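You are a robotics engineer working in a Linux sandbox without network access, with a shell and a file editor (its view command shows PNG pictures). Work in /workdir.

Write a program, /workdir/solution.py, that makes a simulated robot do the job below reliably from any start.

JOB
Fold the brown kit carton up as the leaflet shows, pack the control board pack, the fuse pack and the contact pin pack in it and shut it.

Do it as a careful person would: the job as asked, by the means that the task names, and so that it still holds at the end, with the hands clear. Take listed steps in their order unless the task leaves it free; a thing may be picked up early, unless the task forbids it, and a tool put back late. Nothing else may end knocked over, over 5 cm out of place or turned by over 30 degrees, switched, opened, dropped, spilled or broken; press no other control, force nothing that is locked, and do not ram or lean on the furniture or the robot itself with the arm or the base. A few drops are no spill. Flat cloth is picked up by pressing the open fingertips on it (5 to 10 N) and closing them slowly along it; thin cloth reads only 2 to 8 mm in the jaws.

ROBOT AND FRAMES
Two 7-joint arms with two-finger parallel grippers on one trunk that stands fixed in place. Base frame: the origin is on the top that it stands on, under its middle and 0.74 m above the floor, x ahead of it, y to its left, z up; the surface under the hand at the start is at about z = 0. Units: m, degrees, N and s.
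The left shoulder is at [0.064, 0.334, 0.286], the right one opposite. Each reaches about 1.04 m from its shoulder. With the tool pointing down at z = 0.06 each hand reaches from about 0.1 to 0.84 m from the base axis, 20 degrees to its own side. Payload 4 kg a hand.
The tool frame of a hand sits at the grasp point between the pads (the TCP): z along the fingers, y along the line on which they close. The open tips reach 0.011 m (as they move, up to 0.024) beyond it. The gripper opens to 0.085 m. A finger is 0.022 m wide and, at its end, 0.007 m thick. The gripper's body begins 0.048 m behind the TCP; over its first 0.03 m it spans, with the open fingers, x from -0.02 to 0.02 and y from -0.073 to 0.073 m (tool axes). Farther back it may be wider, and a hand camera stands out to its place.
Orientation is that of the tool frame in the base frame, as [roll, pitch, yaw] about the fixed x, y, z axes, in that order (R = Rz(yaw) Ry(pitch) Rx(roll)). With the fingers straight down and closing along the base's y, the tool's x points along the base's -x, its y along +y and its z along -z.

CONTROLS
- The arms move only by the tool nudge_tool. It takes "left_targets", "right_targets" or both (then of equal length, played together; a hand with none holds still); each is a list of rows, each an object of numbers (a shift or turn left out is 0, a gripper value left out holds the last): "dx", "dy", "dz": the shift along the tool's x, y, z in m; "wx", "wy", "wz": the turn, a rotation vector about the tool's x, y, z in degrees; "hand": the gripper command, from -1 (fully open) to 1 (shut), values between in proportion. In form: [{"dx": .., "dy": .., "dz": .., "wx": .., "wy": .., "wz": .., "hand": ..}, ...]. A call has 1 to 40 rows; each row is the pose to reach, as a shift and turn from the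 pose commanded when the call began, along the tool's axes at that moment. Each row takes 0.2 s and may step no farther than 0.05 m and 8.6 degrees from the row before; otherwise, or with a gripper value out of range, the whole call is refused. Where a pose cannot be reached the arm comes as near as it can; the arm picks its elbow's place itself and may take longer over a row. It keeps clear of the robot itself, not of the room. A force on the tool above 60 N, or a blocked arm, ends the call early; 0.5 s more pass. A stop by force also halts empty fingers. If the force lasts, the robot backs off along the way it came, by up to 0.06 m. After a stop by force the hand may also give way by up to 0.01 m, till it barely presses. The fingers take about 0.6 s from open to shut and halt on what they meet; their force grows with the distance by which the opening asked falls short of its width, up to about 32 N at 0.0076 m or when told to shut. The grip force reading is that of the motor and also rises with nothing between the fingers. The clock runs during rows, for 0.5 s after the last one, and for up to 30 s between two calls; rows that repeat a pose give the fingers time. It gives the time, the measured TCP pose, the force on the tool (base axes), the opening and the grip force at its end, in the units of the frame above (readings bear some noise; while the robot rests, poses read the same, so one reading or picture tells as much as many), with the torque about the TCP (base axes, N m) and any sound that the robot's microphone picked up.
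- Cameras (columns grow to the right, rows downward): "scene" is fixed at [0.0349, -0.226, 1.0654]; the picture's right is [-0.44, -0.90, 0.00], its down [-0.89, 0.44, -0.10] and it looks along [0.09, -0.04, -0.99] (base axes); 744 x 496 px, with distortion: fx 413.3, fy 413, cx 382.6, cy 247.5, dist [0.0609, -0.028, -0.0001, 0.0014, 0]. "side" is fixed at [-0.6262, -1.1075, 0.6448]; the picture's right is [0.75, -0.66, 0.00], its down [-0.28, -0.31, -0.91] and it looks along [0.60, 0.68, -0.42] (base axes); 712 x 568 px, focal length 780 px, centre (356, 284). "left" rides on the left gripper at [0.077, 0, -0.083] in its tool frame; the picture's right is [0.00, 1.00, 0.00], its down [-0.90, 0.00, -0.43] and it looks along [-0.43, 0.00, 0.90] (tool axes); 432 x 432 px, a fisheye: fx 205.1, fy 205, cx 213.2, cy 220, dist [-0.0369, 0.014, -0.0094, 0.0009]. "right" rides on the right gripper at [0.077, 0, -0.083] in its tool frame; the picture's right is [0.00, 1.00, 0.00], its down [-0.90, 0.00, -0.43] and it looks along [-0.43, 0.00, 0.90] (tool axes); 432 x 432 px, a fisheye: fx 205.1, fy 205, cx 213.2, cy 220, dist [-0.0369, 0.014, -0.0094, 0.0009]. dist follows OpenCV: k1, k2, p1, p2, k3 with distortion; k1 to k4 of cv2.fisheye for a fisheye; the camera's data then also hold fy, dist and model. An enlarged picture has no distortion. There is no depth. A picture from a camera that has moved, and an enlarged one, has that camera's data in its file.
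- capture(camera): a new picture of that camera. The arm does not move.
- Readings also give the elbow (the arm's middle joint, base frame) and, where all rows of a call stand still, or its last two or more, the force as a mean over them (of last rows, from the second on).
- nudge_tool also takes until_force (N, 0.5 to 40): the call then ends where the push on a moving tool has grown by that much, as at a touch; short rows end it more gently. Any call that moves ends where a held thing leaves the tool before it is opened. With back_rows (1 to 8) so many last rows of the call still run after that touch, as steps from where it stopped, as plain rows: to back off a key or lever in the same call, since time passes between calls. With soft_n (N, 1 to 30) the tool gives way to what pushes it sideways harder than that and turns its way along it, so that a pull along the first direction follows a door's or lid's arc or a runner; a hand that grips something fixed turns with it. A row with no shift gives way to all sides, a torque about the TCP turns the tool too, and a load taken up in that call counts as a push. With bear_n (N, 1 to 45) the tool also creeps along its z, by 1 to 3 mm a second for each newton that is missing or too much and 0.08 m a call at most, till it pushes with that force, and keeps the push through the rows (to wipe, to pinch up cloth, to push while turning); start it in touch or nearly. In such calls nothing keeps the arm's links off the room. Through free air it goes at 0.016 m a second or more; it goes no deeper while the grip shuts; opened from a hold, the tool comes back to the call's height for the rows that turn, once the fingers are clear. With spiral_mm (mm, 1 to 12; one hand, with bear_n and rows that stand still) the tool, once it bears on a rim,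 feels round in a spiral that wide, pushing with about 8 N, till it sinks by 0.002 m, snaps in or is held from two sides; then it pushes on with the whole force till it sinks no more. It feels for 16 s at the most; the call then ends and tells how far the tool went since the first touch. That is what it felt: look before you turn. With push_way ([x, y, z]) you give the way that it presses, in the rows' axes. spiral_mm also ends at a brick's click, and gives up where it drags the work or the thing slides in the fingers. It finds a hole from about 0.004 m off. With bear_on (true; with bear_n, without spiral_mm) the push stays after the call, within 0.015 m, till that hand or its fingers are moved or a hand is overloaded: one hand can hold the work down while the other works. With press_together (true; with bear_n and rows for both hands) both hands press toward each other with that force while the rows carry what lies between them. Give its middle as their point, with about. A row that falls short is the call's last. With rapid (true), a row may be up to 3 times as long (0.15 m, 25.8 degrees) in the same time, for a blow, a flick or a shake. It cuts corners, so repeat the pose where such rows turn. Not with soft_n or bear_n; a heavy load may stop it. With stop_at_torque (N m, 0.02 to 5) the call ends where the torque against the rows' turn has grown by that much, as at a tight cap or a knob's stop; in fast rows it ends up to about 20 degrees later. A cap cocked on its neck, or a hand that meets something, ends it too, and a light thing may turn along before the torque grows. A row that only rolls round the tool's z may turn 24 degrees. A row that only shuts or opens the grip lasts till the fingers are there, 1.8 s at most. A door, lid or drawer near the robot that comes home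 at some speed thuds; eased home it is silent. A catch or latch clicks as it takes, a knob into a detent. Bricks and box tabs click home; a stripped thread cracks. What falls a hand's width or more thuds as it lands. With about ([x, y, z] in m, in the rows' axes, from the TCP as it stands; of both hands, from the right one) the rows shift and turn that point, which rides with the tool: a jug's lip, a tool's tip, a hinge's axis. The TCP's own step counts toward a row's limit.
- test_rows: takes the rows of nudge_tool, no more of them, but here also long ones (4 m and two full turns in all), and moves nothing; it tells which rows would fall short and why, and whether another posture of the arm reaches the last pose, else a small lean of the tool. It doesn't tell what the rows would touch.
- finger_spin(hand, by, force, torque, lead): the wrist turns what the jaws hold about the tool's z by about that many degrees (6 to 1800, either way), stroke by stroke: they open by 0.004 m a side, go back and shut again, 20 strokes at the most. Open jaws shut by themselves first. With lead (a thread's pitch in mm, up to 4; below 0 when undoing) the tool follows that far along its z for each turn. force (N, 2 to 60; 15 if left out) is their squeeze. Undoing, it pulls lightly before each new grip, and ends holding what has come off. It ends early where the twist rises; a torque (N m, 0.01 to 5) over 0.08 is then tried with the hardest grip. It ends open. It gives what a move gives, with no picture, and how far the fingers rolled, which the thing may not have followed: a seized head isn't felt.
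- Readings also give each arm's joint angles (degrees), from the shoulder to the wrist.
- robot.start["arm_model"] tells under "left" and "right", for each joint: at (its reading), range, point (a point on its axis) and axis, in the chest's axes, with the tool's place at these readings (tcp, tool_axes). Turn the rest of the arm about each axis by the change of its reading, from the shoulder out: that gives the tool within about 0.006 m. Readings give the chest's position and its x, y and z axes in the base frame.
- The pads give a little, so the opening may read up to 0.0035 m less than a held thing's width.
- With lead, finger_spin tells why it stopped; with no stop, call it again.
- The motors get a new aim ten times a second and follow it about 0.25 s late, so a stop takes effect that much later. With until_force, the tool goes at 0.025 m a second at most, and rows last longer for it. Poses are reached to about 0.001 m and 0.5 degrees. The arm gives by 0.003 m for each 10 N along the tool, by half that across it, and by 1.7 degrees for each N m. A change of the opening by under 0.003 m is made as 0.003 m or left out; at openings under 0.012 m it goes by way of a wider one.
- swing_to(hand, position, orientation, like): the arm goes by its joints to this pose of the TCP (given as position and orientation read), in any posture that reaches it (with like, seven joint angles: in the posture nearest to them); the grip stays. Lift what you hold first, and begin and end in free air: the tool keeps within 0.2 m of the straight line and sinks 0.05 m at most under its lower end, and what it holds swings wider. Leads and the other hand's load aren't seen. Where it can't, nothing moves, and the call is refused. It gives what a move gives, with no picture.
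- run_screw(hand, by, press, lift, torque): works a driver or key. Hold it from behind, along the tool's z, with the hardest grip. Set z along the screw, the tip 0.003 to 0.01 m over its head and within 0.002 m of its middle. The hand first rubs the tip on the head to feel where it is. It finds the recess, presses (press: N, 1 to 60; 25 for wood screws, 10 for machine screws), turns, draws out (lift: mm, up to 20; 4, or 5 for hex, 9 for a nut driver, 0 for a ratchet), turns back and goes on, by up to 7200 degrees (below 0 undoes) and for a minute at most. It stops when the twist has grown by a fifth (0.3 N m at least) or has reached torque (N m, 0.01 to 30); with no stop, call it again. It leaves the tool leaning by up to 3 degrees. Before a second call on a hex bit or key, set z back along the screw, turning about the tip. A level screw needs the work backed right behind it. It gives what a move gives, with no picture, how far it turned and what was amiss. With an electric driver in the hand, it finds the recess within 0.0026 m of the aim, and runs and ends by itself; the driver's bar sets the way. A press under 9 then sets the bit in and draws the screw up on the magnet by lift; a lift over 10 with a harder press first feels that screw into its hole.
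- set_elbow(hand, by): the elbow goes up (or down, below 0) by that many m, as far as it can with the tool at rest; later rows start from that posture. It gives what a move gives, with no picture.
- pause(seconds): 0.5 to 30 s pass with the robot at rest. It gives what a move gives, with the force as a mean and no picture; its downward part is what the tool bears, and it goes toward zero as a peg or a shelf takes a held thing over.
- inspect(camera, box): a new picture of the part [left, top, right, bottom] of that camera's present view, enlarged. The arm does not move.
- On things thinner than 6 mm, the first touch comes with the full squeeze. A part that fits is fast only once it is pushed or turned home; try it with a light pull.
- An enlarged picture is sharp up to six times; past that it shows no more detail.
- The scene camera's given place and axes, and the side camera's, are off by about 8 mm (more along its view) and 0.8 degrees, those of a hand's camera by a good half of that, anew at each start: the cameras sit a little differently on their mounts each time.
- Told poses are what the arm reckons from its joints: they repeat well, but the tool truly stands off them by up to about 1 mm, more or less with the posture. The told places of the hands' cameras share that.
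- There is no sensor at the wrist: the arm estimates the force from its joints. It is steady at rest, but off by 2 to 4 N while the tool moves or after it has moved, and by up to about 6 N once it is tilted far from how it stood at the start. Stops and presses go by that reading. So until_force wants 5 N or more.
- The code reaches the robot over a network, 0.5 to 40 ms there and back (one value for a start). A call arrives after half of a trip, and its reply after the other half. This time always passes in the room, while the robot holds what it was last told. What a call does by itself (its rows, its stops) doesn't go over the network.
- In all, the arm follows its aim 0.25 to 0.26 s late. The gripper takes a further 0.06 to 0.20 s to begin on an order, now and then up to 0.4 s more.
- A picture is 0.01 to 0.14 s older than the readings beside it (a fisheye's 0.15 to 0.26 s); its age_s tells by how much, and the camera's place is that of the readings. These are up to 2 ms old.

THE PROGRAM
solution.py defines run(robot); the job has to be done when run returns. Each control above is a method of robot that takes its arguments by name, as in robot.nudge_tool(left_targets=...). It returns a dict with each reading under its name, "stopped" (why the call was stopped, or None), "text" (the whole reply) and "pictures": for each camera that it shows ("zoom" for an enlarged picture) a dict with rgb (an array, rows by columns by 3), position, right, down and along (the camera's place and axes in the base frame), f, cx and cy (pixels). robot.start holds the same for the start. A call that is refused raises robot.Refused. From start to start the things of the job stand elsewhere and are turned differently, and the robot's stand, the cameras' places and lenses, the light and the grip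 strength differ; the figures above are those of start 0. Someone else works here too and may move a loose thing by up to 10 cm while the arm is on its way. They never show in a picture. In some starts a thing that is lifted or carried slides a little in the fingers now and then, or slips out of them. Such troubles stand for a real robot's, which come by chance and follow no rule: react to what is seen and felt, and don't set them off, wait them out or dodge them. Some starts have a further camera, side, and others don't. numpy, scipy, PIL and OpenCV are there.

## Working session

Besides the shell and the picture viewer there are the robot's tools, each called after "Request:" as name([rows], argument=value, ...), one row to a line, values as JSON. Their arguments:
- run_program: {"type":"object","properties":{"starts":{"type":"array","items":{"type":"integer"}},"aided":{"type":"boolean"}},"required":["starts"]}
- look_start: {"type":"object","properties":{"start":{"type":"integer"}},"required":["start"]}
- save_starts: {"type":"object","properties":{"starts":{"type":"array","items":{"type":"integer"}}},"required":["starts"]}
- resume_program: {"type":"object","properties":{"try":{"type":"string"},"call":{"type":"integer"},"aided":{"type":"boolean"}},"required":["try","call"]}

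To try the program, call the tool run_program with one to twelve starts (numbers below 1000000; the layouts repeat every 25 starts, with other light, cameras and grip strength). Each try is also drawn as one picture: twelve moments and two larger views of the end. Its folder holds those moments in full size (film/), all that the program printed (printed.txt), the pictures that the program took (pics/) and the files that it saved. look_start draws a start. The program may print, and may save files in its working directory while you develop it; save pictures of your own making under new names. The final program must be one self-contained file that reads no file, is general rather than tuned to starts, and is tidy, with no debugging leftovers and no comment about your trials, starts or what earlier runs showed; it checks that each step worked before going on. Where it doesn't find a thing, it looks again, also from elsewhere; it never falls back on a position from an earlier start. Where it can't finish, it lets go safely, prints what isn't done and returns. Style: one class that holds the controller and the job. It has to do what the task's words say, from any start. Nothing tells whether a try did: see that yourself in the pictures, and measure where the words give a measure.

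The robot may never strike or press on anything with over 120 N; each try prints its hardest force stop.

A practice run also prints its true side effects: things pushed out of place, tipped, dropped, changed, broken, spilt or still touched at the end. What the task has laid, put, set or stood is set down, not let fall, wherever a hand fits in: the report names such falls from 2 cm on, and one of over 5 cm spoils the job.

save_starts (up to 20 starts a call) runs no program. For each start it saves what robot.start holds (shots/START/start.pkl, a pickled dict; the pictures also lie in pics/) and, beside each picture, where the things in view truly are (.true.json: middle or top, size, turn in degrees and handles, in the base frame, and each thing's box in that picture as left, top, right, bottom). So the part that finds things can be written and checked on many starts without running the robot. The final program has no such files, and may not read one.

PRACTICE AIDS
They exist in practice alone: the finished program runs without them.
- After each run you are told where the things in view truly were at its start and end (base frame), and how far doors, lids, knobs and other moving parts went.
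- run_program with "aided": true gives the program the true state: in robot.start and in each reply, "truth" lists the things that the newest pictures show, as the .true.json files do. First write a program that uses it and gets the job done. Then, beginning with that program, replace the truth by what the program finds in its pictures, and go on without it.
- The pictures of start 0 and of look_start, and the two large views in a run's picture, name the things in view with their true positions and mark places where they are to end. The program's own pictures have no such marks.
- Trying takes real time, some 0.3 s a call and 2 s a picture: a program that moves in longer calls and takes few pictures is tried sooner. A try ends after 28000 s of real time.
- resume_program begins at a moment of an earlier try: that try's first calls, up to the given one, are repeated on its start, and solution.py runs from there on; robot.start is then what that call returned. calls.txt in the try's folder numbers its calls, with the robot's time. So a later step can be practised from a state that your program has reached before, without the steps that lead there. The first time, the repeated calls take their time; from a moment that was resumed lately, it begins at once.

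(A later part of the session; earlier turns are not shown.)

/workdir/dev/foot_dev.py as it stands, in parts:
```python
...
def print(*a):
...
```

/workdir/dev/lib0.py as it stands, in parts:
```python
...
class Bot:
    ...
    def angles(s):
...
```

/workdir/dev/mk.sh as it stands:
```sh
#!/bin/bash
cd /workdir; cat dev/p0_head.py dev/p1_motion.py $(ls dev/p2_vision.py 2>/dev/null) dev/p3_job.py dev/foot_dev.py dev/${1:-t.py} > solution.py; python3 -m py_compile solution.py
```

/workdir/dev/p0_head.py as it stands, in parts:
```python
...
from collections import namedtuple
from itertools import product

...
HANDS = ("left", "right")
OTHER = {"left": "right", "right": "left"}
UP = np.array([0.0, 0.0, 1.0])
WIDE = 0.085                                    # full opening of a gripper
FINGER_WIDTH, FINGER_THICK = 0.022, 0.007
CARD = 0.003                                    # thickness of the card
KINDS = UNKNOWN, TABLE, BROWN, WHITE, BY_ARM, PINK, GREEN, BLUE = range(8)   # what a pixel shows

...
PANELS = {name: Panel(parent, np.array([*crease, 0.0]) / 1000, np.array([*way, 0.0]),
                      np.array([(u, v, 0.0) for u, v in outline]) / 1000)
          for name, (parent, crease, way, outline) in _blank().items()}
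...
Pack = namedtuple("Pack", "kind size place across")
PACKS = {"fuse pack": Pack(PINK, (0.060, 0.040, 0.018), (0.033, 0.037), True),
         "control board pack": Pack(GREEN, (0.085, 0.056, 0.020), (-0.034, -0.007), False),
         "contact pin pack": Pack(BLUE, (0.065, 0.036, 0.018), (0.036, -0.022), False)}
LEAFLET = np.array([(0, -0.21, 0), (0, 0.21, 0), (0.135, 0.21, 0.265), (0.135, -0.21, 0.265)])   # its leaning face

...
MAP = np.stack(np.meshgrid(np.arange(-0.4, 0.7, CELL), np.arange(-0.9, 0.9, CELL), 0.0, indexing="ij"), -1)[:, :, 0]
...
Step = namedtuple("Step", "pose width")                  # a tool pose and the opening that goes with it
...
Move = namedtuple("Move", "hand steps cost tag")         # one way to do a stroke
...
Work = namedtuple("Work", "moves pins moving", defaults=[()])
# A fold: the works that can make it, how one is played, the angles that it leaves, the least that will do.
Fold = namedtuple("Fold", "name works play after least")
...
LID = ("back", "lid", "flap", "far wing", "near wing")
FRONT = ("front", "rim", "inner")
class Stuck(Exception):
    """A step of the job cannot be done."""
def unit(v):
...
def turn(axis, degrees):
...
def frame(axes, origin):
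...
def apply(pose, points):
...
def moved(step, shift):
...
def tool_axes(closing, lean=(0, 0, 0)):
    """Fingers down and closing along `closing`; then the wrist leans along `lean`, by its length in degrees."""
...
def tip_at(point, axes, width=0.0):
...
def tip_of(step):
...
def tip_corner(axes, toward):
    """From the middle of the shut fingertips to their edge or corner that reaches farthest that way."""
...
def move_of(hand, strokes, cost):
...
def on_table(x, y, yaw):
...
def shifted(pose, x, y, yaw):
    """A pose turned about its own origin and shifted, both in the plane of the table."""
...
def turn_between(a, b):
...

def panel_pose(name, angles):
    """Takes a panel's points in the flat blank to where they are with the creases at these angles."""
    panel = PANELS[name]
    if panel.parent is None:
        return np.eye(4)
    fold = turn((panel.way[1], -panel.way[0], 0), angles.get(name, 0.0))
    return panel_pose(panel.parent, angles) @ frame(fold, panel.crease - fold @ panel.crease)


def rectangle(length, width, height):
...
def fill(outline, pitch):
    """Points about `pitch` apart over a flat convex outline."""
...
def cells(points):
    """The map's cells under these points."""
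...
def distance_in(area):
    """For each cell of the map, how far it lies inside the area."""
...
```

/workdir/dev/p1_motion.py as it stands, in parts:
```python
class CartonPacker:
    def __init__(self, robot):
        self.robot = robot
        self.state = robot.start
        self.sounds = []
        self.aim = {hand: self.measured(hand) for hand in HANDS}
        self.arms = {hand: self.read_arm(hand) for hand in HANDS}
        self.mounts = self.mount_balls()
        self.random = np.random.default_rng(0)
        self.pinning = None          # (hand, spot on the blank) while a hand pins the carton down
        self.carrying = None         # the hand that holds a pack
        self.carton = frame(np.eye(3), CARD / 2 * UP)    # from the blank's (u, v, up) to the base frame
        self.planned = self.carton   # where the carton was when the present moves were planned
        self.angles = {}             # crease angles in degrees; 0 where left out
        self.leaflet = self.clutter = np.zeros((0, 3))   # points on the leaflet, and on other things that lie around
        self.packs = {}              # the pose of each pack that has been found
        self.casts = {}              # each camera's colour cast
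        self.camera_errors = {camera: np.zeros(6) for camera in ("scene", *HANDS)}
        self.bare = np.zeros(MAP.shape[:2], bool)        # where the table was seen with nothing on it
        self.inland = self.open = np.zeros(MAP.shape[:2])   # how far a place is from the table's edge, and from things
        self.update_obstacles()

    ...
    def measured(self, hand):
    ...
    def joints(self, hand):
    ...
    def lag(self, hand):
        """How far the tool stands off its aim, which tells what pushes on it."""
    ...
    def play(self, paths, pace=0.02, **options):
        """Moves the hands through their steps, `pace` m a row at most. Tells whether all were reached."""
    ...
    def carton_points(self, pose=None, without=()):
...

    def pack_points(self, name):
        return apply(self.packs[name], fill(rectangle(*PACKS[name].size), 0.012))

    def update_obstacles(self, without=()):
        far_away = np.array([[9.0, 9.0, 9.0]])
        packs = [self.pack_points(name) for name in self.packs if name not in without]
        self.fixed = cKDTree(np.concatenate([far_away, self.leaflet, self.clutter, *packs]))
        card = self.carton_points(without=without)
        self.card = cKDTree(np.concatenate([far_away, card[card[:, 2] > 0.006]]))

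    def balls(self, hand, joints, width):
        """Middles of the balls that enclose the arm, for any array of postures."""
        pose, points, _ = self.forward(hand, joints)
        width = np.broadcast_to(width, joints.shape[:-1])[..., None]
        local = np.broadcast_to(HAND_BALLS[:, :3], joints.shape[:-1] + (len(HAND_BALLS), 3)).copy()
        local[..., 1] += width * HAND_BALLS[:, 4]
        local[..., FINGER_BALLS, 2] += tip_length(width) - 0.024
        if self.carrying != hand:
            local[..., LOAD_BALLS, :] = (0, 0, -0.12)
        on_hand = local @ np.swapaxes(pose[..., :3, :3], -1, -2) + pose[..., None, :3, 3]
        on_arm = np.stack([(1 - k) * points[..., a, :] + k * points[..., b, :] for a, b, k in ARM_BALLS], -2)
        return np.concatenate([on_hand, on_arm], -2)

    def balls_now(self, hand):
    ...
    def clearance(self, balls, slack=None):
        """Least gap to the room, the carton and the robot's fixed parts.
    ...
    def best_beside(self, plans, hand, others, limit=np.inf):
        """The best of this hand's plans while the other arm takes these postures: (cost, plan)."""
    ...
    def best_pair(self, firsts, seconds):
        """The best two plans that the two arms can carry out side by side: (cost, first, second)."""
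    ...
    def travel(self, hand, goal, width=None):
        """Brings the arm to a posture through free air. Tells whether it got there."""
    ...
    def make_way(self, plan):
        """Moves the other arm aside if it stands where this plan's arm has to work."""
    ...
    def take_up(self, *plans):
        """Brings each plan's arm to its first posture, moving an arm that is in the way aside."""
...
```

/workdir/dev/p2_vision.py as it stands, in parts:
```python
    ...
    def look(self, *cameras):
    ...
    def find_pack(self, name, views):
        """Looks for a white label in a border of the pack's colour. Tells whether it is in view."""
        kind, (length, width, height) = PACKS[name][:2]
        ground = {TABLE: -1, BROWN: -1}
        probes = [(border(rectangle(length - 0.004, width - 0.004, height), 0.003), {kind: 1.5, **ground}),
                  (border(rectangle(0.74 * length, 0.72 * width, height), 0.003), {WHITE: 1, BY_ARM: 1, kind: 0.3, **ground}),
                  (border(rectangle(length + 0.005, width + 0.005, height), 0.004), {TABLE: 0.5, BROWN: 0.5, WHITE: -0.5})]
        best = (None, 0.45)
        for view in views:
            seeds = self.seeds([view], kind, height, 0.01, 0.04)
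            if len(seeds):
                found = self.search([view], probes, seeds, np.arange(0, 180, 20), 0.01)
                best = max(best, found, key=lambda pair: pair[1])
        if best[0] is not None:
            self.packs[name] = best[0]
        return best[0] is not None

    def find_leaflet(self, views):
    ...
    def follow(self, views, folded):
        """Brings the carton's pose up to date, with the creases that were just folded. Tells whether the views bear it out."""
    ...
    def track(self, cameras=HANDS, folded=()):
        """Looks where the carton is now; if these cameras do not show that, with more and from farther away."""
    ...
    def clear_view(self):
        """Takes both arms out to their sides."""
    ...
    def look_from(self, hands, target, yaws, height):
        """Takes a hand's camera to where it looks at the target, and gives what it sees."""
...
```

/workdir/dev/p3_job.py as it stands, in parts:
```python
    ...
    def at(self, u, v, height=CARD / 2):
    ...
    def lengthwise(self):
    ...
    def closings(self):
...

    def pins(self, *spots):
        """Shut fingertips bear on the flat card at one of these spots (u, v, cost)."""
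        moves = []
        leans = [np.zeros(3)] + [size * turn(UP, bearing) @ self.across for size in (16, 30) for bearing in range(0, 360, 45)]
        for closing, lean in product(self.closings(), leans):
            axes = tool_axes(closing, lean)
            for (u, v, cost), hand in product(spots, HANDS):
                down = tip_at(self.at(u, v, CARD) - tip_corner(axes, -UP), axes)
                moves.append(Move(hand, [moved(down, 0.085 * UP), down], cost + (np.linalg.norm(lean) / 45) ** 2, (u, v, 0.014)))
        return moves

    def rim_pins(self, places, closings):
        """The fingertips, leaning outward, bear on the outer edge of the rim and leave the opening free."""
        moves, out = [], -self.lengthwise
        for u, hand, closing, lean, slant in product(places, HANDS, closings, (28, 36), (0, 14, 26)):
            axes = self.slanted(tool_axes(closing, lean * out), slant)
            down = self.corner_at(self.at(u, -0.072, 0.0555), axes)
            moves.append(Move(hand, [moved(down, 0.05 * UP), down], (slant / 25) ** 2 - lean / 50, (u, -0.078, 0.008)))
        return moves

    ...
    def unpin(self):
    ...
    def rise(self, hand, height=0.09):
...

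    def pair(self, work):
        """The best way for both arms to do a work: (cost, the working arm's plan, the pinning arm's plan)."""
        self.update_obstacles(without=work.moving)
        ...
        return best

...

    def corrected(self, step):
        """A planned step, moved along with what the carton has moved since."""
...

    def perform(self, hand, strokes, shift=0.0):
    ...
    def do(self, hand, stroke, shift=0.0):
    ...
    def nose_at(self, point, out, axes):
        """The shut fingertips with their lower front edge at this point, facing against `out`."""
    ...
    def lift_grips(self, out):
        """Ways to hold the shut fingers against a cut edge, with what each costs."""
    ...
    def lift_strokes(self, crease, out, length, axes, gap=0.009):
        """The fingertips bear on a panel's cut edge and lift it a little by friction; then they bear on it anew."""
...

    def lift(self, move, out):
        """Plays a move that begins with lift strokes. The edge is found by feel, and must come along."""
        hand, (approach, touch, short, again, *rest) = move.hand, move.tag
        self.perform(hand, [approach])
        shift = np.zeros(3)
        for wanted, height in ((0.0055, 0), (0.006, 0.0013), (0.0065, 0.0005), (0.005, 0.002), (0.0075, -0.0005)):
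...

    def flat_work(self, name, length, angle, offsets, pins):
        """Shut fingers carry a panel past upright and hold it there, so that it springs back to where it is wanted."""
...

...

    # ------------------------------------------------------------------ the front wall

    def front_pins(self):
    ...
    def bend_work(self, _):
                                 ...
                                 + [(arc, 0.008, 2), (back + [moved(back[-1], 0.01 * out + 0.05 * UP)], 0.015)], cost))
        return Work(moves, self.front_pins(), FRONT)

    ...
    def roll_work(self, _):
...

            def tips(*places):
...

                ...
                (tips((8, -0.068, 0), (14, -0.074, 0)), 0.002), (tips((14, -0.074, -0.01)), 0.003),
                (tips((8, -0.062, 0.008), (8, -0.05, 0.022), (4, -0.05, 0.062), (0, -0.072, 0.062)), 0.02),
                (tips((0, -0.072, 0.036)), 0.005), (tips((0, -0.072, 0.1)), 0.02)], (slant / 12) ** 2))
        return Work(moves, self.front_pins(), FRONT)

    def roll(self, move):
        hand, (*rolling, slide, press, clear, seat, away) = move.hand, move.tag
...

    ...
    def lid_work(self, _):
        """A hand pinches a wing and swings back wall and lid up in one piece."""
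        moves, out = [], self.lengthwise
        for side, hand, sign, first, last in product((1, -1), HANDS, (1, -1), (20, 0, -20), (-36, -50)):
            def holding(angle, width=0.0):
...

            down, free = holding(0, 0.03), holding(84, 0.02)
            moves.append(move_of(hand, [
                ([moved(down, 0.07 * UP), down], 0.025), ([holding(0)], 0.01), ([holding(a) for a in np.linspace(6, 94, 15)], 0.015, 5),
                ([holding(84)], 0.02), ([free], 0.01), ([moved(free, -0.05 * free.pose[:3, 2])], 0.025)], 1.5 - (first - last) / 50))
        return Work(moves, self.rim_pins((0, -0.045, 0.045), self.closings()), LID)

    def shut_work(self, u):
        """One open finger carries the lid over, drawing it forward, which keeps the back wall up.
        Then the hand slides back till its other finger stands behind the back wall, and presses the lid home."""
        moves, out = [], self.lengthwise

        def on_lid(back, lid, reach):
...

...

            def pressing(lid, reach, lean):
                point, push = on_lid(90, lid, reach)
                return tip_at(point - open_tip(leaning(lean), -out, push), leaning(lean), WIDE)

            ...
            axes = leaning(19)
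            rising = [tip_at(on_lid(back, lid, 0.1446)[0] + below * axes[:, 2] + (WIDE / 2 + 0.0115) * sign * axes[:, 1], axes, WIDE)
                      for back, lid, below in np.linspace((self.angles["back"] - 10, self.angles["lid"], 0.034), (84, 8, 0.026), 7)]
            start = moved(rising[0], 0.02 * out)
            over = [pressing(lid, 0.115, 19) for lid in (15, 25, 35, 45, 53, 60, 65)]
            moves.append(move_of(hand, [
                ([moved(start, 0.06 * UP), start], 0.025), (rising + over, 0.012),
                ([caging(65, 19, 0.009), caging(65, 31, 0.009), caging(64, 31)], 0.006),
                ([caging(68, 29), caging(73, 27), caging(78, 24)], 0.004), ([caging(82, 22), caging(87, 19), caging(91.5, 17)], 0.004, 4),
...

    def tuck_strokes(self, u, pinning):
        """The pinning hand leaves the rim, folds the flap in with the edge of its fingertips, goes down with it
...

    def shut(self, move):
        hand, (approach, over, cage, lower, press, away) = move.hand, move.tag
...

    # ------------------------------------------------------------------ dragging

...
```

```bash
cd /workdir/dev; cp -r . /tmp/dev_bak3; python3 - <<'E'
import re
def sub(f,a,b,n=1):
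    s=open(f).read(); assert s.count(a)>=1,(f,a); open(f,'w').write(s.replace(a,b) if n==0 else s.replace(a,b,n))
def between(f,a,b,new):
    s=open(f).read(); i=s.index(a); j=s.index(b,i) if b else len(s); open(f,'w').write(s[:i]+new+s[j:])
H,M,V,J='p0_head.py','p1_motion.py','p2_vision.py','p3_job.py'
between(H,'PACKS = {','LEAFLET =','''PACKS = {"control board pack": Pack(GREEN, (0.085, 0.056, 0.020), (-0.035, -0.013), False),
         "fuse pack": Pack(PINK, (0.060, 0.040, 0.018), (0.033, 0.045), True),
         "contact pin pack": Pack(BLUE, (0.065, 0.036, 0.018), (0.037, -0.020), False)}
''')
sub(H,'''# A fold: the works that can make it, how one is played, the angles that it leaves, the least that will do.''','''# A fold: its crease, the works that can make it, how one is played, the angles that it leaves, the least that will do.''')
sub(H,'''def panel_pose(''','''def apart(a, b):
    """How far two poses on the table differ, in m; a degree counts as 2.5 mm."""
    return max(np.linalg.norm((a - b)[:2, 3]), 0.0025 * abs(turn_between(a, b)))


def poses_between(a, b, count):
    return [shifted(a, *(k * (b - a)[:2, 3]), k * turn_between(a, b)) for k in np.linspace(0, 1, count)]


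def panel_pose(''')
sub(M,'''        self.packs = {}              # the pose of each pack that has been found
''','''        self.packs = {}              # the pose of each loose pack that has been found
        self.packed = {}             # the pose, in the carton, of each pack that is in its place
''')
between(M,'    def pack_points(','    def balls(self','''    def pack_points(self, name):
        pose = self.packs[name] if name in self.packs else self.carton @ self.packed[name]
        return apply(pose, fill(rectangle(*PACKS[name].size), 0.012))

    def update_obstacles(self, without=()):
        far_away = np.array([[9.0, 9.0, 9.0]])
        packs = [self.pack_points(name) for name in (*self.packs, *self.packed) if name not in without]
        self.fixed = cKDTree(np.concatenate([far_away, self.leaflet, self.clutter, *packs]))
        card = self.carton_points(without=without)
        self.card = cKDTree(np.concatenate([far_away, card[card[:, 2] > 0.008]]))

''')
sub(V,'''        if best[0] is not None:
            self.packs[name] = best[0]
        return best[0] is not None
''','''        if best[0] is None:
            return False
        reversed_ = abs(turn_between(self.packs.get(name, best[0]), best[0])) > 90
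        self.packs[name] = shifted(best[0], 0, 0, 180 * reversed_)
        return True

    def seek_pack(self, name):
        """Looks for a pack from above, then with the arms out of the way, then from near by all over the table."""
        found = self.find_pack(name, self.look("scene"))
        if not found:
            self.clear_view()
            found = self.find_pack(name, self.look(*self.camera_errors))
        for y, x in product((0, 0.3, -0.3, 0.55, -0.55), (0.25, 0.0)):
            found = found or self.find_pack(name, self.look_from(HANDS, np.array([x, y, 0]), range(0, 360, 45), 0.25))
        if not found:
            raise Stuck(f"the {name} is not to be seen")
        self.update_obstacles()
''')
between(J,'    def pins(self','    def rim_pins','''    def pins(self, *spots):
        """Shut fingertips bear on the flat card at one of these spots (u, v, cost), if the table is under it."""
        moves, spots = [], [spot for spot in spots if self.inland[cells(self.at(*spot[:2]))] > 0.02]
        leans = [np.zeros(3)] + [size * turn(UP, bearing) @ self.across for size in (16, 30) for bearing in range(0, 360, 45)]
        for closing, lean in product(self.closings(), leans):
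            axes = tool_axes(closing, lean)
            for (u, v, cost), hand in product(spots, HANDS):
                down = tip_at(self.at(u, v, CARD) - tip_corner(axes, -UP), axes)
                moves.append(Move(hand, [moved(down, 0.085 * UP), down], cost + (np.linalg.norm(lean) / 45) ** 2, (u, v, 0.014)))
        return moves

''')
between(J,'    def pair(self','    def corrected(','''    def pair(self, works, without=()):
        """The best way for both arms to do one of the works: (cost, the working arm's plan, the pinning arm's plan).

        There is no plan for the pinning arm if it can stay as it is.
        """
        best = (np.inf, None, None)
        for work in works:
            self.update_obstacles((*without, *work.moving))
            plans = [plan for plan in self.plans(work.moves) if plan.cost < best[0] - 0.5]
            self.update_obstacles(without)
            if plans and self.pinning and any(self.pinning[1] == pin.tag for pin in work.pins):
                holder = self.balls_now(self.pinning[0])
                cost, plan = self.best_beside(plans, OTHER[self.pinning[0]], [holder], best[0])
                if plan and self.clearance(holder, 0.005) > 0:
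                    best = (cost, plan, None)
            if plans and best[0] > plans[0].cost + 1:
                hands = {OTHER[plan.move.hand] for plan in plans}
                fresh = self.best_pair(plans, self.plans([pin for pin in work.pins if pin.hand in hands], slack=0.005))
                best = fresh if fresh[0] < best[0] - 0.5 else best
        self.update_obstacles()
        return best

    def stage(self, fold):
        """Pins the carton and brings the other hand to the start of the best move for the fold, which is returned."""
        for _ in range(4):
            _, plan, pin = self.make_room(fold)
            self.planned = self.carton
            if pin:
                self.unpin()
                self.take_up(pin, plan)
                self.track()
                if apart(self.carton, self.planned) > 0.015:
                    continue
                self.pin(pin.move)
            if pin or self.travel(plan.move.hand, plan.joints[0], plan.move.steps[0].width):
                self.track()
                if apart(self.carton, self.planned) <= 0.015:
                    return plan.move
            self.unpin()
        raise Stuck("the carton does not stay in its place")

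''')
sub(J,'''    def lift(self, move, out):
        """Plays a move that begins with lift strokes. The edge is found by feel, and must come along."""
        hand, (approach, touch, short, again, *rest) = move.hand, move.tag
        self.perform(hand, [approach])
''','''    def lift(self, name, move):
        """Plays a move that begins with lift strokes. A flat panel's edge is found by feel, and must come along."""
        hand, (approach, touch, short, again, *rest) = move.hand, move.tag
        out = self.carton[:3, :3] @ PANELS[name].way
        self.perform(hand, [approach])
        if self.angles.get(name, 0) > 12:
            return self.perform(hand, [(again.steps[2:], again.pace), *rest])
''')
between(J,'    def flat_work(','    # ------------------------------------------------------------------ the front wall','''    def flat_work(self, name, length, angle, offset, spots):
        """Shut fingers carry a panel past upright and hold it there, so that it springs back to where it is wanted."""
        moves = []
        crease, out, up = self.crease(name, offset)
        points = [crease + turn(np.cross(out, up), a) @ ((length - 0.009) * out - CARD / 2 * up)
                  for a in np.linspace(6, angle, int(angle / 6))]
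        for axes, cost in self.lift_grips(out):
            arc = [self.nose_at(point, out, axes) for point in points]
            back = arc[:int(len(arc) * 0.45):-2]
            strokes = self.lift_strokes(crease, out, length, axes) + [(arc, 0.008, 6), (back + [moved(back[-1], 0.06 * UP)], 0.02)]
            moves += [move_of(hand, strokes, 5 * abs(offset) + cost) for hand in HANDS]
        return Work(moves, self.pins(*spots), [other for other in PANELS if name in (other, PANELS[other].parent)])

    def side_works(self, name):
        sign = PANELS[name].way[0]
        return (self.flat_work(name, 0.048, 162, v, [(-sign * 0.02, v, 0), (-sign * 0.06, v, 0)]) for v in (0, -0.045, 0.045))

    def wing_works(self, name):
        u = -PANELS[name].way[0] * 0.05
        return [self.flat_work(name, 0.040, 155, 0, [(u, 0.21, 0), (u, 0.18, 1), (u, 0.24, 1)])]

    def flap_works(self, name):
        return (self.flat_work(name, 0.0394, 102, u, [(u, 0.05, 0), (u, 0.15, 0), (u, 0, 0.3)]) for u in (0, -0.04, 0.04))

    # ------------------------------------------------------------------ the ears

    def ear_works(self, name):
        """Shut fingers sweep an ear round its upright crease, well past square, with their knuckles above the walls."""
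        moves = []
        crease, out, up = self.crease(name)
        inward, side = unit(up * (1, 1, 0)), self.crease(PANELS[name].parent)[0]
        hinge = side + out * (out @ (crease - side)) - 0.0012 * inward
        leans = [np.zeros(3), 12 * inward, 12 * out, 22 * inward, 14 * (inward - out), 14 * (inward + out)]
        for closing, lean in product(self.closings(), leans):
            axes = tool_axes(closing, lean)
            knuckle = 0.02 * abs(axes[2, 1]) + 0.012 * abs(axes[2, 0]) + 0.041 * (1 + axes[2, 2])

            def against(degrees, height):
                fold = turn(np.cross(out, inward), degrees)
                push, height = fold @ inward, height + knuckle
                overhang = max(0.0, push @ axes[:, 2] / axes[2, 2]) * (0.046 - height)
                return tip_at(hinge + height * UP + 0.042 * fold @ out - (CARD / 2 + overhang) * push - tip_corner(axes, push) * (1, 1, 0), axes)

            arc = [against(*pair) for pair in np.linspace((-56, 0.02), (145, 0.012), 21)]
            back = [against(*pair) for pair in np.linspace((130, 0.011), (70, 0.006), 5)]
            strokes = [([moved(arc[0], 0.08 * UP), arc[0]], 0.025), (arc, 0.015, 5), (back + [moved(back[-1], 0.08 * UP)], 0.02)]
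            moves += [move_of(hand, strokes, (np.linalg.norm(lean) / 16) ** 2) for hand in HANDS]
        return [Work(moves, self.pins(*((u, v, 0) for u in (-0.03, 0.03) for v in (-0.045, 0.045)), (0, 0.1, 0.2), (0, -0.1, 0.2)))]

''')
for n in('bend','front','roll','lid'): sub(J,'def %s_work(self, _)'%n,'def %s_works(self, _)'%n)
sub(J,'return Work(moves, self.front_pins(), FRONT)','return [Work(moves, self.front_pins(), FRONT)]',0)
sub(J,'return Work(moves, self.rim_pins((0, -0.045, 0.045), self.closings()), LID)','return [Work(moves, self.rim_pins((0, -0.045, 0.045), self.closings()), LID)]')
sub(J,'(4, -0.05, 0.062), (0, -0.072, 0.062)), 0.02),\n                (tips((0, -0.072, 0.036)), 0.005), (tips((0, -0.072, 0.1)), 0.02)]','(4, -0.05, 0.062), (0, -0.069, 0.062)), 0.02),\n                (tips((0, -0.069, 0.035)), 0.005), (tips((0, -0.069, 0.1)), 0.02)]')
sub(J,'def roll(self, move)','def roll(self, _, move)')
sub(J,'def shut(self, move)','def shut(self, _, move)')
sub(J,'''            down, free = holding(0, 0.03), holding(84, 0.02)
            moves.append(move_of(hand, [
                ([moved(down, 0.07 * UP), down], 0.025), ([holding(0)], 0.01), ([holding(a) for a in np.linspace(6, 94, 15)], 0.015, 5),
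''','''            down, free = holding(now, 0.03), holding(84, 0.02)
            moves.append(move_of(hand, [
                ([moved(down, 0.07 * UP), down], 0.025), ([holding(now)], 0.01), ([holding(a) for a in np.linspace(now + 6, 94, 15)], 0.015, 5),
''')
sub(J,'''        """A hand pinches a wing and swings back wall and lid up in one piece."""
        moves, out = [], self.lengthwise
''','''        """A hand pinches a wing and swings back wall and lid up in one piece."""
        moves, out, now = [], self.lengthwise, self.angles["back"] + 0.55 * self.angles["lid"]
''')
sub(J,'''            def pressing(lid, reach, lean):
                point, push = on_lid(90, lid, reach)
''','''            def pressing(lid, reach, lean, back=90):
                point, push = on_lid(back, lid, reach)
''')
sub(J,'''            rising = [tip_at(on_lid(back, lid, 0.1446)[0] + below * axes[:, 2] + (WIDE / 2 + 0.0115) * sign * axes[:, 1], axes, WIDE)
                      for back, lid, below in np.linspace((self.angles["back"] - 10, self.angles["lid"], 0.034), (84, 8, 0.026), 7)]
            start = moved(rising[0], 0.02 * out)
            over = [pressing(lid, 0.115, 19) for lid in (15, 25, 35, 45, 53, 60, 65)]
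            moves.append(move_of(hand, [
                ([moved(start, 0.06 * UP), start], 0.025), (rising + over, 0.012),
''','''            if sum(now) < 75:
                over = [tip_at(on_lid(back, lid, 0.1446)[0] + below * axes[:, 2] + (WIDE / 2 + 0.0115) * sign * axes[:, 1], axes, WIDE)
                        for back, lid, below in np.linspace((now[0] - 10, now[1], 0.034), (84, 8, 0.026), 7)]
                over += [pressing(lid, 0.115, 19) for lid in (15, 25, 35, 45, 53, 60, 65)]
            else:
                over = [pressing(lid, 0.115, 19, back) for back, lid in np.linspace(np.minimum(now, (85, 55)) - 8, (90, 65), 8)]
            start = moved(over[0], 0.02 * out)
            moves.append(move_of(hand, [
                ([moved(start, 0.06 * UP), start], 0.025), (over, 0.012),
''')
sub(J,'''presses the lid home."""
        moves, out = [], self.lengthwise
''','''presses the lid home."""
        moves, out, now = [], self.lengthwise, (self.angles["back"], self.angles["lid"])
''')
sub(J,'''    def tuck_strokes(''','''    def shut_works(self, _):
        return (self.shut_work(u) for u in (0.03, 0, 0.045))

    def tuck_strokes(''')
between(J,'    # ------------------------------------------------------------------ dragging',None,'''    # ------------------------------------------------------------------ making room

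    def drag_moves(self, goal):
        """The open fingertips bear on a flat panel and take the carton along to the goal."""
        spots = [(0, 0.03, self.across, 0.1), (0, -0.03, self.across, 0.2)]
        if self.angles["back"] < 5:
            spots += [(0, 0.1, self.across, 0), (0, 0.2, self.lengthwise, 0.3)]
            spots += [(u, 0.02, self.lengthwise, 0.3) for u in (-0.04, 0.04)]
            spots += [(0, v, self.across, 0.3) for v in (0.17, 0.22) if self.angles["near wing"] < 5]
        moves = []
        for (u, v, way, cost), sign, lean in product(spots, (1, -1), (0, -14, 14, -28, 28)):
            axes = tool_axes(sign * way, lean * np.cross(way, UP))
            down = np.linalg.inv(self.carton) @ tip_at(self.at(u, v, CARD + FINGER_WIDTH / 2 * abs(axes[2, 0])), axes, WIDE).pose
            path = [Step(pose @ down, WIDE) for pose in poses_between(self.carton, goal, 5)]
            if self.inland[cells([apply(step.pose, (0, y, 0)) for step in path for y in (-0.046, 0.046)])].min() > 0.005:
                moves += [Move(hand, [moved(path[0], 0.08 * UP), *path, moved(path[-1], 0.08 * UP)], cost + (lean / 25) ** 2, None) for hand in HANDS]
        return moves

    def drag(self, goal):
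        """One pull toward the goal, or as much of the way as a hand can follow."""
        self.unpin()
        self.planned, parts = self.carton, poses_between(self.carton, goal, 4)
        self.update_obstacles(without=(*PANELS, *self.packed))
        plan = next((plans[0] for part in parts[:0:-1] if (plans := self.plans(self.drag_moves(part), slack=0.005))), None)
        self.update_obstacles()
        if not plan:
            raise Stuck("no hand can draw the carton to where there is room")
        self.make_way(plan)
        self.take_up(plan)
        self.track()
        if apart(self.carton, self.planned) > 0.012:
            return
        hand, (_, *path, above) = plan.move.hand, plan.move.steps
        self.play({hand: [moved(path[0], 0.008 * UP)]}, 0.025)
        sink = 0.003
        for _ in range(3):
            self.play({hand: [moved(path[0], -sink * UP)]}, 0.004)
            missing = 0.003 - self.lag(hand)[2]
            if abs(missing) < 0.0008:
                break
            sink += missing
        self.play({hand: [moved(step, -sink * UP) for step in path]}, 0.008)
        self.carton = self.aim[hand].pose @ np.linalg.inv(moved(path[0], -sink * UP).pose) @ self.carton
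        self.carton = shifted(self.planned, *(self.carton - self.planned)[:2, 3], turn_between(self.planned, self.carton))
        self.play({hand: [above]}, 0.02)
        self.track()

    def stations(self):
        """The poses to which the carton can be slid without touching a thing that has to stay, the handiest first."""
        side, shape = np.sign(self.lengthwise[1]), self.carton_points(np.eye(4))
        things = np.concatenate([self.leaflet[self.leaflet[:, 2] < 0.05], self.clutter, [(9, 9, 9)]])
        things, mounts = cKDTree(things[:, :2]), self.mounts[self.mounts[:, 2] < 0.03]

        def room(pose):
            return things.query(apply(pose, shape)[:, :2], distance_upper_bound=0.05)[0].min()

        def cost(pose):
            into_mounts = (mounts[:, 3] - np.linalg.norm(apply(pose, shape)[:, None, :2] - mounts[:, :2], axis=-1)).max()
            return (30 * abs(pose[0, 3] - 0.24) + 8 * abs(side * pose[1, 3] + 0.075) + abs(np.degrees(pose[1, 0])) / 20
                    + 20 * max(0.0, into_mounts) + 5 * apart(pose, self.carton) - 0.5 * (pose is self.carton))

        grid = [frame(turn(UP, yaw) @ np.diag([1, side, 1]), (x, side * y, CARD / 2))
                for x, y, yaw in product(np.arange(0.09, 0.29, 0.015), np.arange(-0.195, 0.17, 0.04), (0, -12, 12))]
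        least = min(0.005, room(self.carton) - 0.002)
        return (pose for pose in sorted([self.carton, *grid], key=cost) if pose is self.carton or (
            self.inland[cells(pose[:3, 3])] > 0.055 and room(pose) > 0.01
            and all(room(between) > least for between in poses_between(self.carton, pose, 6)[1:-1])))

    def station_for(self, fold):
        """The handiest pose in which the arms can make the fold, once the packs are out of the way."""
        here, pinning, best = self.carton, self.pinning, (np.inf, None)
        stations = list(self.stations())
        self.pinning = None
        while stations and best[0] > FAIR:
            self.carton = stations[0]
            cost = self.pair(fold.works(fold.name), tuple(self.packs))[0]
            best = min(best, (cost, self.carton), key=lambda pair: pair[0])
            stations = [pose for pose in stations[1:] if np.abs((pose - self.carton)[:3] * (5, 5, 1, 1)).max() > 0.005]
        self.carton, self.pinning = here, pinning
        self.update_obstacles()
        if best[1] is None:
            raise Stuck("there is no place where both hands reach the carton")
        return best[1]

    def slide_to(self, goal):
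        """Sets the packs that are in the way aside, and slides the carton to the goal."""
        for _ in range(5):
            swept = np.concatenate([self.carton_points(pose) for pose in poses_between(self.carton, goal, 8)])
            for name in list(self.packs):
                if cKDTree(swept[:, :2]).query(self.pack_points(name)[:, :2])[0].min() < 0.05:
                    self.set_aside(name, swept)
            if apart(self.carton, goal) < 0.006:
                return
            self.drag(goal)

    def make_room(self, fold):
        """Brings the carton to where the arms can make the fold, unless it lies there. Gives their best way to do it."""
        best = self.pair(fold.works(fold.name))
        for limit in (FAIR + 1, FAIR + 4, np.inf):
            if best[0] < limit:
                break
            self.slide_to(self.station_for(fold))
            best = self.pair(fold.works(fold.name))
        if best[1] is None:
            raise Stuck("the two hands cannot both reach the carton")
        return best

    # ------------------------------------------------------------------ the packs

    def grasp_moves(self, name, poses, grips, spare):
        """A hand comes down round a pack that lies at one of the poses (pose, cost).

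        A grip is (hand, the pack's axis to close along, its sign, lean).
        """
        moves = []
        for (pose, cost), grip in product(poses, grips):
            hand, axis, sign, lean = grip
            closing = sign * pose[:3, axis]
            axes = tool_axes(closing, lean * np.cross(closing, UP))
            width = PACKS[name].size[axis]
            tip = pose[:3, 3] + (0.004 + FINGER_WIDTH / 2 * abs(axes[2, 0])) * UP + 0.004 * axes[:, 2] * (1, 1, 0)
            down = Step(tip_at(tip, axes, width).pose, min(WIDE, width + spare))
            moves.append(Move(hand, [moved(down, 0.1 * UP), moved(down, 0.05 * UP), down], cost + (lean / 25) ** 2, (grip, pose)))
        return moves

    def take_moves(self, name, grips):
        inside = np.linalg.norm((self.packs[name] - self.carton)[:2, 3]) < 0.09
        return self.grasp_moves(name, [(self.packs[name], 0)], grips, 0.01 if inside else 0.022)

    def put_plans(self, name, poses, grips):
        poses = [(shifted(pose, 0, 0, half), cost) for pose, cost in poses for half in (0, 180)]
        return self.plans(self.grasp_moves(name, poses, grips, 0.007), slack=0.012)

    def carry_plans(self, name, poses, axes):
        """The best way for one hand to take a pack up and to set it down at one of the poses; None if there is none."""
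        self.update_obstacles(without=(name,))
        takes = self.plans(self.take_moves(name, product(HANDS, axes, (1, -1), (0, -16, 16, -32, 32))), slack=0.008)
        takes = {plan.move.tag[0]: plan for plan in takes[::-1]}
        pairs = [(takes[put.move.tag[0]], put) for put in self.put_plans(name, poses, list(takes))]
        self.update_obstacles()
        return min(pairs, default=None, key=lambda pair: pair[0].cost + pair[1].cost + 0.1 * abs(pair[0].joints[0, 6] - pair[1].joints[0, 6]))

    def pick(self, name, take):
        """Takes a pack up. Tells whether it lay where it had been seen and is in the fingers."""
        grip, seen = take.move.tag
        hand, width = grip[0], PACKS[name].size[grip[1]]
        self.unpin()
        self.make_way(take)
        self.take_up(take)
        if not self.find_pack(name, self.look(hand)) or apart(self.packs[name], seen) > 0.025:
            return False
        above, _, down = self.take_moves(name, [grip])[0].steps
        self.play({hand: [above, moved(down, 0.028 * UP)]}, 0.03)
        if self.play({hand: [down]}, 0.008, until_force=12):
            self.grip(hand, width - 0.009)
            if abs(self.measured(hand).width - width + 0.001) < 0.004:
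                self.carrying = hand
                del self.packs[name]
                self.update_obstacles()
            else:
                self.grip(hand, down.width)
        self.play({hand: [Step(above.pose, self.aim[hand].width)]}, 0.02)
        return self.holds()

    def holds(self):
        """Tells whether a pack is still in the fingers."""
        if self.carrying and self.measured(self.carrying).width < self.aim[self.carrying].width + 0.003:
            self.carrying = None
        return bool(self.carrying)

    def hover(self, put):
        """Carries the pack to above its place. Tells whether it is still held."""
        self.make_way(put)
        self.take_up(put._replace(move=put.move._replace(steps=[self.aim[put.move.hand]])))
        return self.holds()

    def set_down(self, hand, down):
        """Lowers the pack till it stands, and lets it go."""
        shut = self.aim[hand].width
        self.play({hand: [Step(moved(down, 0.06 * UP).pose, shut)]}, 0.02)
        self.play({hand: [Step(moved(down, -0.002 * UP).pose, shut)]}, 0.005, until_force=8)
        self.carrying = None
        self.grip(hand, down.width)
        self.rise(hand, 0.11)

    def set_aside(self, name, swept):
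        """Carries a pack to a bare place near by, outside the area in which the carton is moved and worked on."""
        for _ in range(4):
            across, along = MAP[..., 0], MAP[..., 1] * np.sign(self.lengthwise[1])
            unused = ~((across > 0.03) & (across < 0.43) & (along > -0.38) & (along < 0.32))
            unused[cells(np.concatenate([swept, *(self.pack_points(other) for other in self.packs if other != name)]))] = False
            room = np.minimum(np.minimum(self.open, self.inland) + 0.015, distance_in(unused))[::6, ::6]
            spots = MAP[::6, ::6][room > 0.065]
            costs = 3 * np.linalg.norm(spots - self.packs[name][:3, 3], axis=1) + 40 * np.clip(0.095 - room[room > 0.065], 0, None)
            batches = np.array_split(np.argsort(costs), 1 + len(costs) // 12)
            plans = next(filter(None, (self.carry_plans(name, [(on_table(*spots[k, :2], yaw), costs[k]) for k in batch for yaw in (0, 90)], [1])
                                       for batch in batches)), None)
            if not plans:
                raise Stuck(f"no hand can set the {name} aside")
            take, put = plans
            if self.pick(name, take) and self.hover(put):
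                self.set_down(put.move.hand, put.move.steps[-1])
                self.packs[name] = put.move.tag[1]
                if self.find_pack(name, self.look(put.move.hand)):
                    return self.update_obstacles()
            self.seek_pack(name)
        raise Stuck(f"the {name} cannot be set aside")

    def place_of(self, name):
        pack = PACKS[name]
        length = self.across if pack.across else self.lengthwise
        return frame(np.column_stack([length, np.cross(UP, length), UP]), self.at(*pack.place, CARD))

    def carry_in(self, name):
        """Carries a pack to its place in the carton. Tells whether it was set down and is seen there."""
        plans = self.carry_plans(name, [(self.place_of(name), 0)], [0 if PACKS[name].across else 1])
        if not plans:
            self.set_aside(name, self.carton_points())
            return False
        (take, put), self.planned = plans, self.carton
        if not self.pick(name, take):
            return False
        for _ in range(3):
            if not self.hover(put):
                return False
            self.track()
            if apart(self.carton, self.planned) < 0.015:
                down = self.corrected(put.move.steps[-1])
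                self.play({put.move.hand: [Step(moved(down, 0.1 * UP).pose, self.aim[put.move.hand].width)]})
                self.set_down(put.move.hand, down)
                self.packs[name] = self.carton @ np.linalg.inv(self.planned) @ put.move.tag[1]
                return self.find_pack(name, self.look(put.move.hand))
            puts, self.planned = self.put_plans(name, [(self.place_of(name), 0)], [take.move.tag[0]]), self.carton
            if not puts:
                break
            put = puts[0]
        if self.hover(take):
            self.set_down(take.move.hand, take.move.steps[-1])
        return False

    def pack(self, name):
        if name not in self.packs:
            self.seek_pack(name)
        for allowed in (0.004, 0.005, 0.006, 0.007, 0.008, 0.008):
            if not self.carry_in(name):
                self.seek_pack(name)
            elif min(apart(self.packs[name], shifted(self.place_of(name), 0, 0, half)) for half in (0, 180)) < allowed + 0.008:
                self.packed[name] = np.linalg.inv(self.carton) @ self.packs.pop(name)
                return self.update_obstacles()
        raise Stuck(f"the {name} does not get to its place")

    # ------------------------------------------------------------------ the job

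    def folds(self):
        """The folds in their order; the last one shuts the carton."""
        def plain(_, move):
            self.perform(move.hand, move.tag)

        sides = [Fold(f"{end} side", self.side_works, self.lift, {f"{end} side": 89, f"{end} front ear": -32, f"{end} back ear": -32}, 78)
                 for end in ("far", "near")]
        ears = [Fold(f"{end} {which} ear", self.ear_works, plain, {f"{end} {which} ear": 85}, 55)
                for end, which in product(("far", "near"), ("front", "back"))]
        return [*sides, *ears,
                Fold("inner", self.bend_works, self.lift, {"inner": 67, "rim": 3}, 35),
                Fold("front", self.front_works, self.lift, {"front": 45}, 25),
                Fold("rim", self.roll_works, self.roll, {"front": 90, "rim": 85, "inner": 95, "far side": 89, "near side": 89,
                                                         "far front ear": 90, "near front ear": 90}, 0),
                Fold("flap", self.flap_works, self.lift, {"flap": 50}, 30),
                *(Fold(f"{end} wing", self.wing_works, self.lift, {f"{end} wing": 88}, 76) for end in ("near", "far")),
                Fold("back", self.lid_works, plain, {"back": 39}, 25),
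                Fold("lid", self.shut_works, self.shut, {"lid": 91, "back": 88, "flap": 91}, 80)]

    def make(self, fold):
        """Makes a fold and looks at it; makes it again if it has not taken or the carton has slid meanwhile."""
        trouble = f"the {fold.name} does not stay folded"
        for attempt in range(5):
            before, finished = self.angles, False
            try:
                move = self.stage(fold)
                staged = self.carton
                fold.play(fold.name, move)
                self.angles, finished = {**self.angles, **fold.after}, True
            except Stuck as reason:
                trouble = str(reason)
                self.hands_off()
            self.track(folded=[name for name, angle in fold.after.items() if name == fold.name or abs(angle - before[name]) > 12])
            if finished and self.angles[fold.name] >= fold.least:
                if attempt or fold.name in (*FRONT, "back", "lid") or apart(self.carton, staged) < 0.008:
                    return
        raise Stuck(trouble)

    def hands_off(self):
        """Sets down what is carried, and takes both hands up off the work."""
        if self.holds():
            self.set_down(self.carrying, moved(Step(self.aim[self.carrying].pose, WIDE), -tip_of(self.aim[self.carrying])[2] * UP))
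        for hand in sorted(HANDS, key=lambda hand: bool(self.pinning) and hand == self.pinning[0]):
            self.rise(hand, 0.12)
        self.pinning = None

    def run(self):
        *folds, shutting = self.folds()
        steps = [("finding the carton", self.survey), ("laying the blank out", lambda: self.slide_to(self.station_for(folds[0])))]
        steps += [(f"folding the {fold.name}", partial(self.make, fold)) for fold in folds]
        steps += [("making room to shut the carton", partial(self.make_room, shutting))]
        steps += [(f"packing the {name}", partial(self.pack, name)) for name in PACKS]
        steps += [("shutting the carton", partial(self.make, shutting))]
        try:
            while steps:
                steps[0][1]()
                steps.pop(0)
        except (Stuck, self.robot.Refused) as reason:
            print(f"Stopped, since {reason}. Not done: {', '.join(name for name, _ in steps)}.")
        self.hands_off()
''')
sub(H,'from itertools import product','from functools import partial\nfrom itertools import product')
sub(H,'KINDS = UNKNOWN','FAIR = 4.0                                      # plans that cost less keep well clear of limits and things\nKINDS = UNKNOWN')
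sub(M,"self.angles = {}             # crease angles in degrees; 0 where left out","self.angles = dict.fromkeys(PANELS, 0.0)         # crease angles in degrees")
sub(V,"        self.angles = {}\n","        self.angles = dict.fromkeys(PANELS, 0.0)\n")
E
ls /workdir/runs/062_start30/pics | head -5; head -5 /workdir/runs/062_start30/calls.txt; cat common.py | head -30; cat v1.py
```

```text
000_left.json
000_left.png
000_right.json
000_right.png
000_scene.json
1 0.1 s capture
2 6.3 s swing_to
3 7.5 s nudge_tool
4 7.5 s capture
5 8.8 s nudge_tool
import json,pickle,glob,numpy as np,cv2
def start(i): return pickle.load(open(f'/workdir/shots/{i}/start.pkl','rb'))
def truth(i):
    T={}
    for f in glob.glob(f'/workdir/shots/{i}/pics/*.true.json'):
        for t in json.load(open(f))['things']: T[t['name'].replace('brown kit carton ','')]=t
    return T
def load(path):
    c=json.load(open(path+'.json')); c['rgb']=cv2.imread(path+'.png')[:,:,::-1].copy(); return c
def project(c,P):
    P=np.asarray(P,float); R=np.array([c['right'],c['down'],c['along']]); q=(P-np.array(c['position']))@R.T
    z=np.maximum(q[...,2],1e-6); x=q[...,0]/z; y=q[...,1]/z; d=c.get('dist')
    if c.get('model')=='fisheye':
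        r=np.hypot(q[...,0],q[...,1]); t=np.arctan2(r,q[...,2]); t2=t*t
        s=t*(1+t2*(d[0]+t2*(d[1]+t2*(d[2]+t2*d[3]))))/np.maximum(r,1e-9); x=q[...,0]*s; y=q[...,1]*s
    elif d is not None:
        r2=x*x+y*y; k=1+r2*(d[0]+r2*(d[1]+r2*d[4])); x,y=x*k+2*d[2]*x*y+d[3]*(r2+2*x*x),y*k+d[2]*(r2+2*y*y)+2*d[3]*x*y
    return np.stack([c['cx']+c['f']*x,c['cy']+c.get('fy',c['f'])*y],-1)
def ortho(c,x0,x1,y0,y1,res,z=0.0,M=None):
    # picture: up = +x, left = +y
    X,Y=np.meshgrid(np.arange(x1,x0,-res),np.arange(y1,y0,-res),indexing='ij')
    P=np.stack([X,Y,np.full_like(X,z)],-1)
    if M is not None: P=P@M[:3,:3].T+M[:3,3]
    uv=project(c,P).astype(np.float32)
    return cv2.remap(c['rgb'],uv[...,0],uv[...,1],cv2.INTER_CUBIC)
import sys,time; sys.path.insert(0,'/workdir/dev')
from fake import *
np.set_printoptions(precision=3,suppress=True,linewidth=200)
tiles=[]
for i in eval(sys.argv[1]):
    d=CartonPacker(Fake(i)); T=truth(i); t=time.time()
    V=[d.view_of('scene',d.robot.start['pictures']['scene'])]
    ok=d.find_carton(V); t1=time.time()
    n=d.fit(V,(0.015,0.008,0.004),{}); t2=time.time(); c=T['brown kit carton']
    out='%3d %s n%d mm%.3f d'%(i,ok,n,d.mismatch(V))+str(np.round((d.carton[:2,3]-c['centre'][:2])*1e3))+' %.1f'%((turn_between(np.eye(4),d.carton)-c['yaw']+180)%360-180)
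    for p in PACKS:
        if d.find_pack(p,V): _=' |%s %.0f'%(np.round((d.packs[p][:2,3]-T[p]['centre'][:2])*1e3),(turn_between(np.eye(4),d.packs[p])-T[p]['yaw']+90)%180-90)
        else: out+=' | NONE'
    t3=time.time(); d.find_leaflet(V); L=d.leaflet; t4=time.time()
    if len(L): out+=' L %s'%L[0,:2]
    if 'leaflet' in T:
        l=T['leaflet']; out+=' T %s %.0f'%(apply(on_table(*l['centre'][:2],l['yaw']),(0,-.0965+.0675,0))[:2],l['yaw']+90)
    d.map_table(V)
    print(out,'%.1f %.1f %.1f %.1f'%(t1-t,t2-t1,t3-t2,t4-t3))
    im=np.full(MAP.shape,200,np.uint8); im[d.inland>0]=(90,150,150); im[(d.open==0)]=(60,60,60)
    for P,col in [(L,(255,255,255)),(d.carton_points(),(200,150,60))]+[(d.pack_points(p),(255,0,200)) for p in d.packs]:
        for r,cc in zip(*cells(P)): cv2.circle(im,(int(cc),int(r)),1,col,-1)
    for x,y,r in((0,0,.048),(.064,.334,.05),(.064,-.334,.05)): rr,cc=cells([x,y]); cv2.circle(im,(int(cc),int(rr)),int(r/CELL),(255,0,0),1)
    rr,cc=cells([.2,0]); cv2.line(im,(0,int(rr)),(400,int(rr)),(0,0,255),1)
    im=im[::-1,::-1][10:,30:-30].copy(); cv2.putText(im,str(i),(4,18),0,.6,(0,0,0),2); tiles.append(im)
while len(tiles)%5: tiles.append(tiles[0]*0)
cv2.imwrite('/workdir/dev/s1.png',np.vstack([np.hstack(tiles[k:k+5]) for k in range(0,len(tiles),5)])[:,:,::-1])
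```

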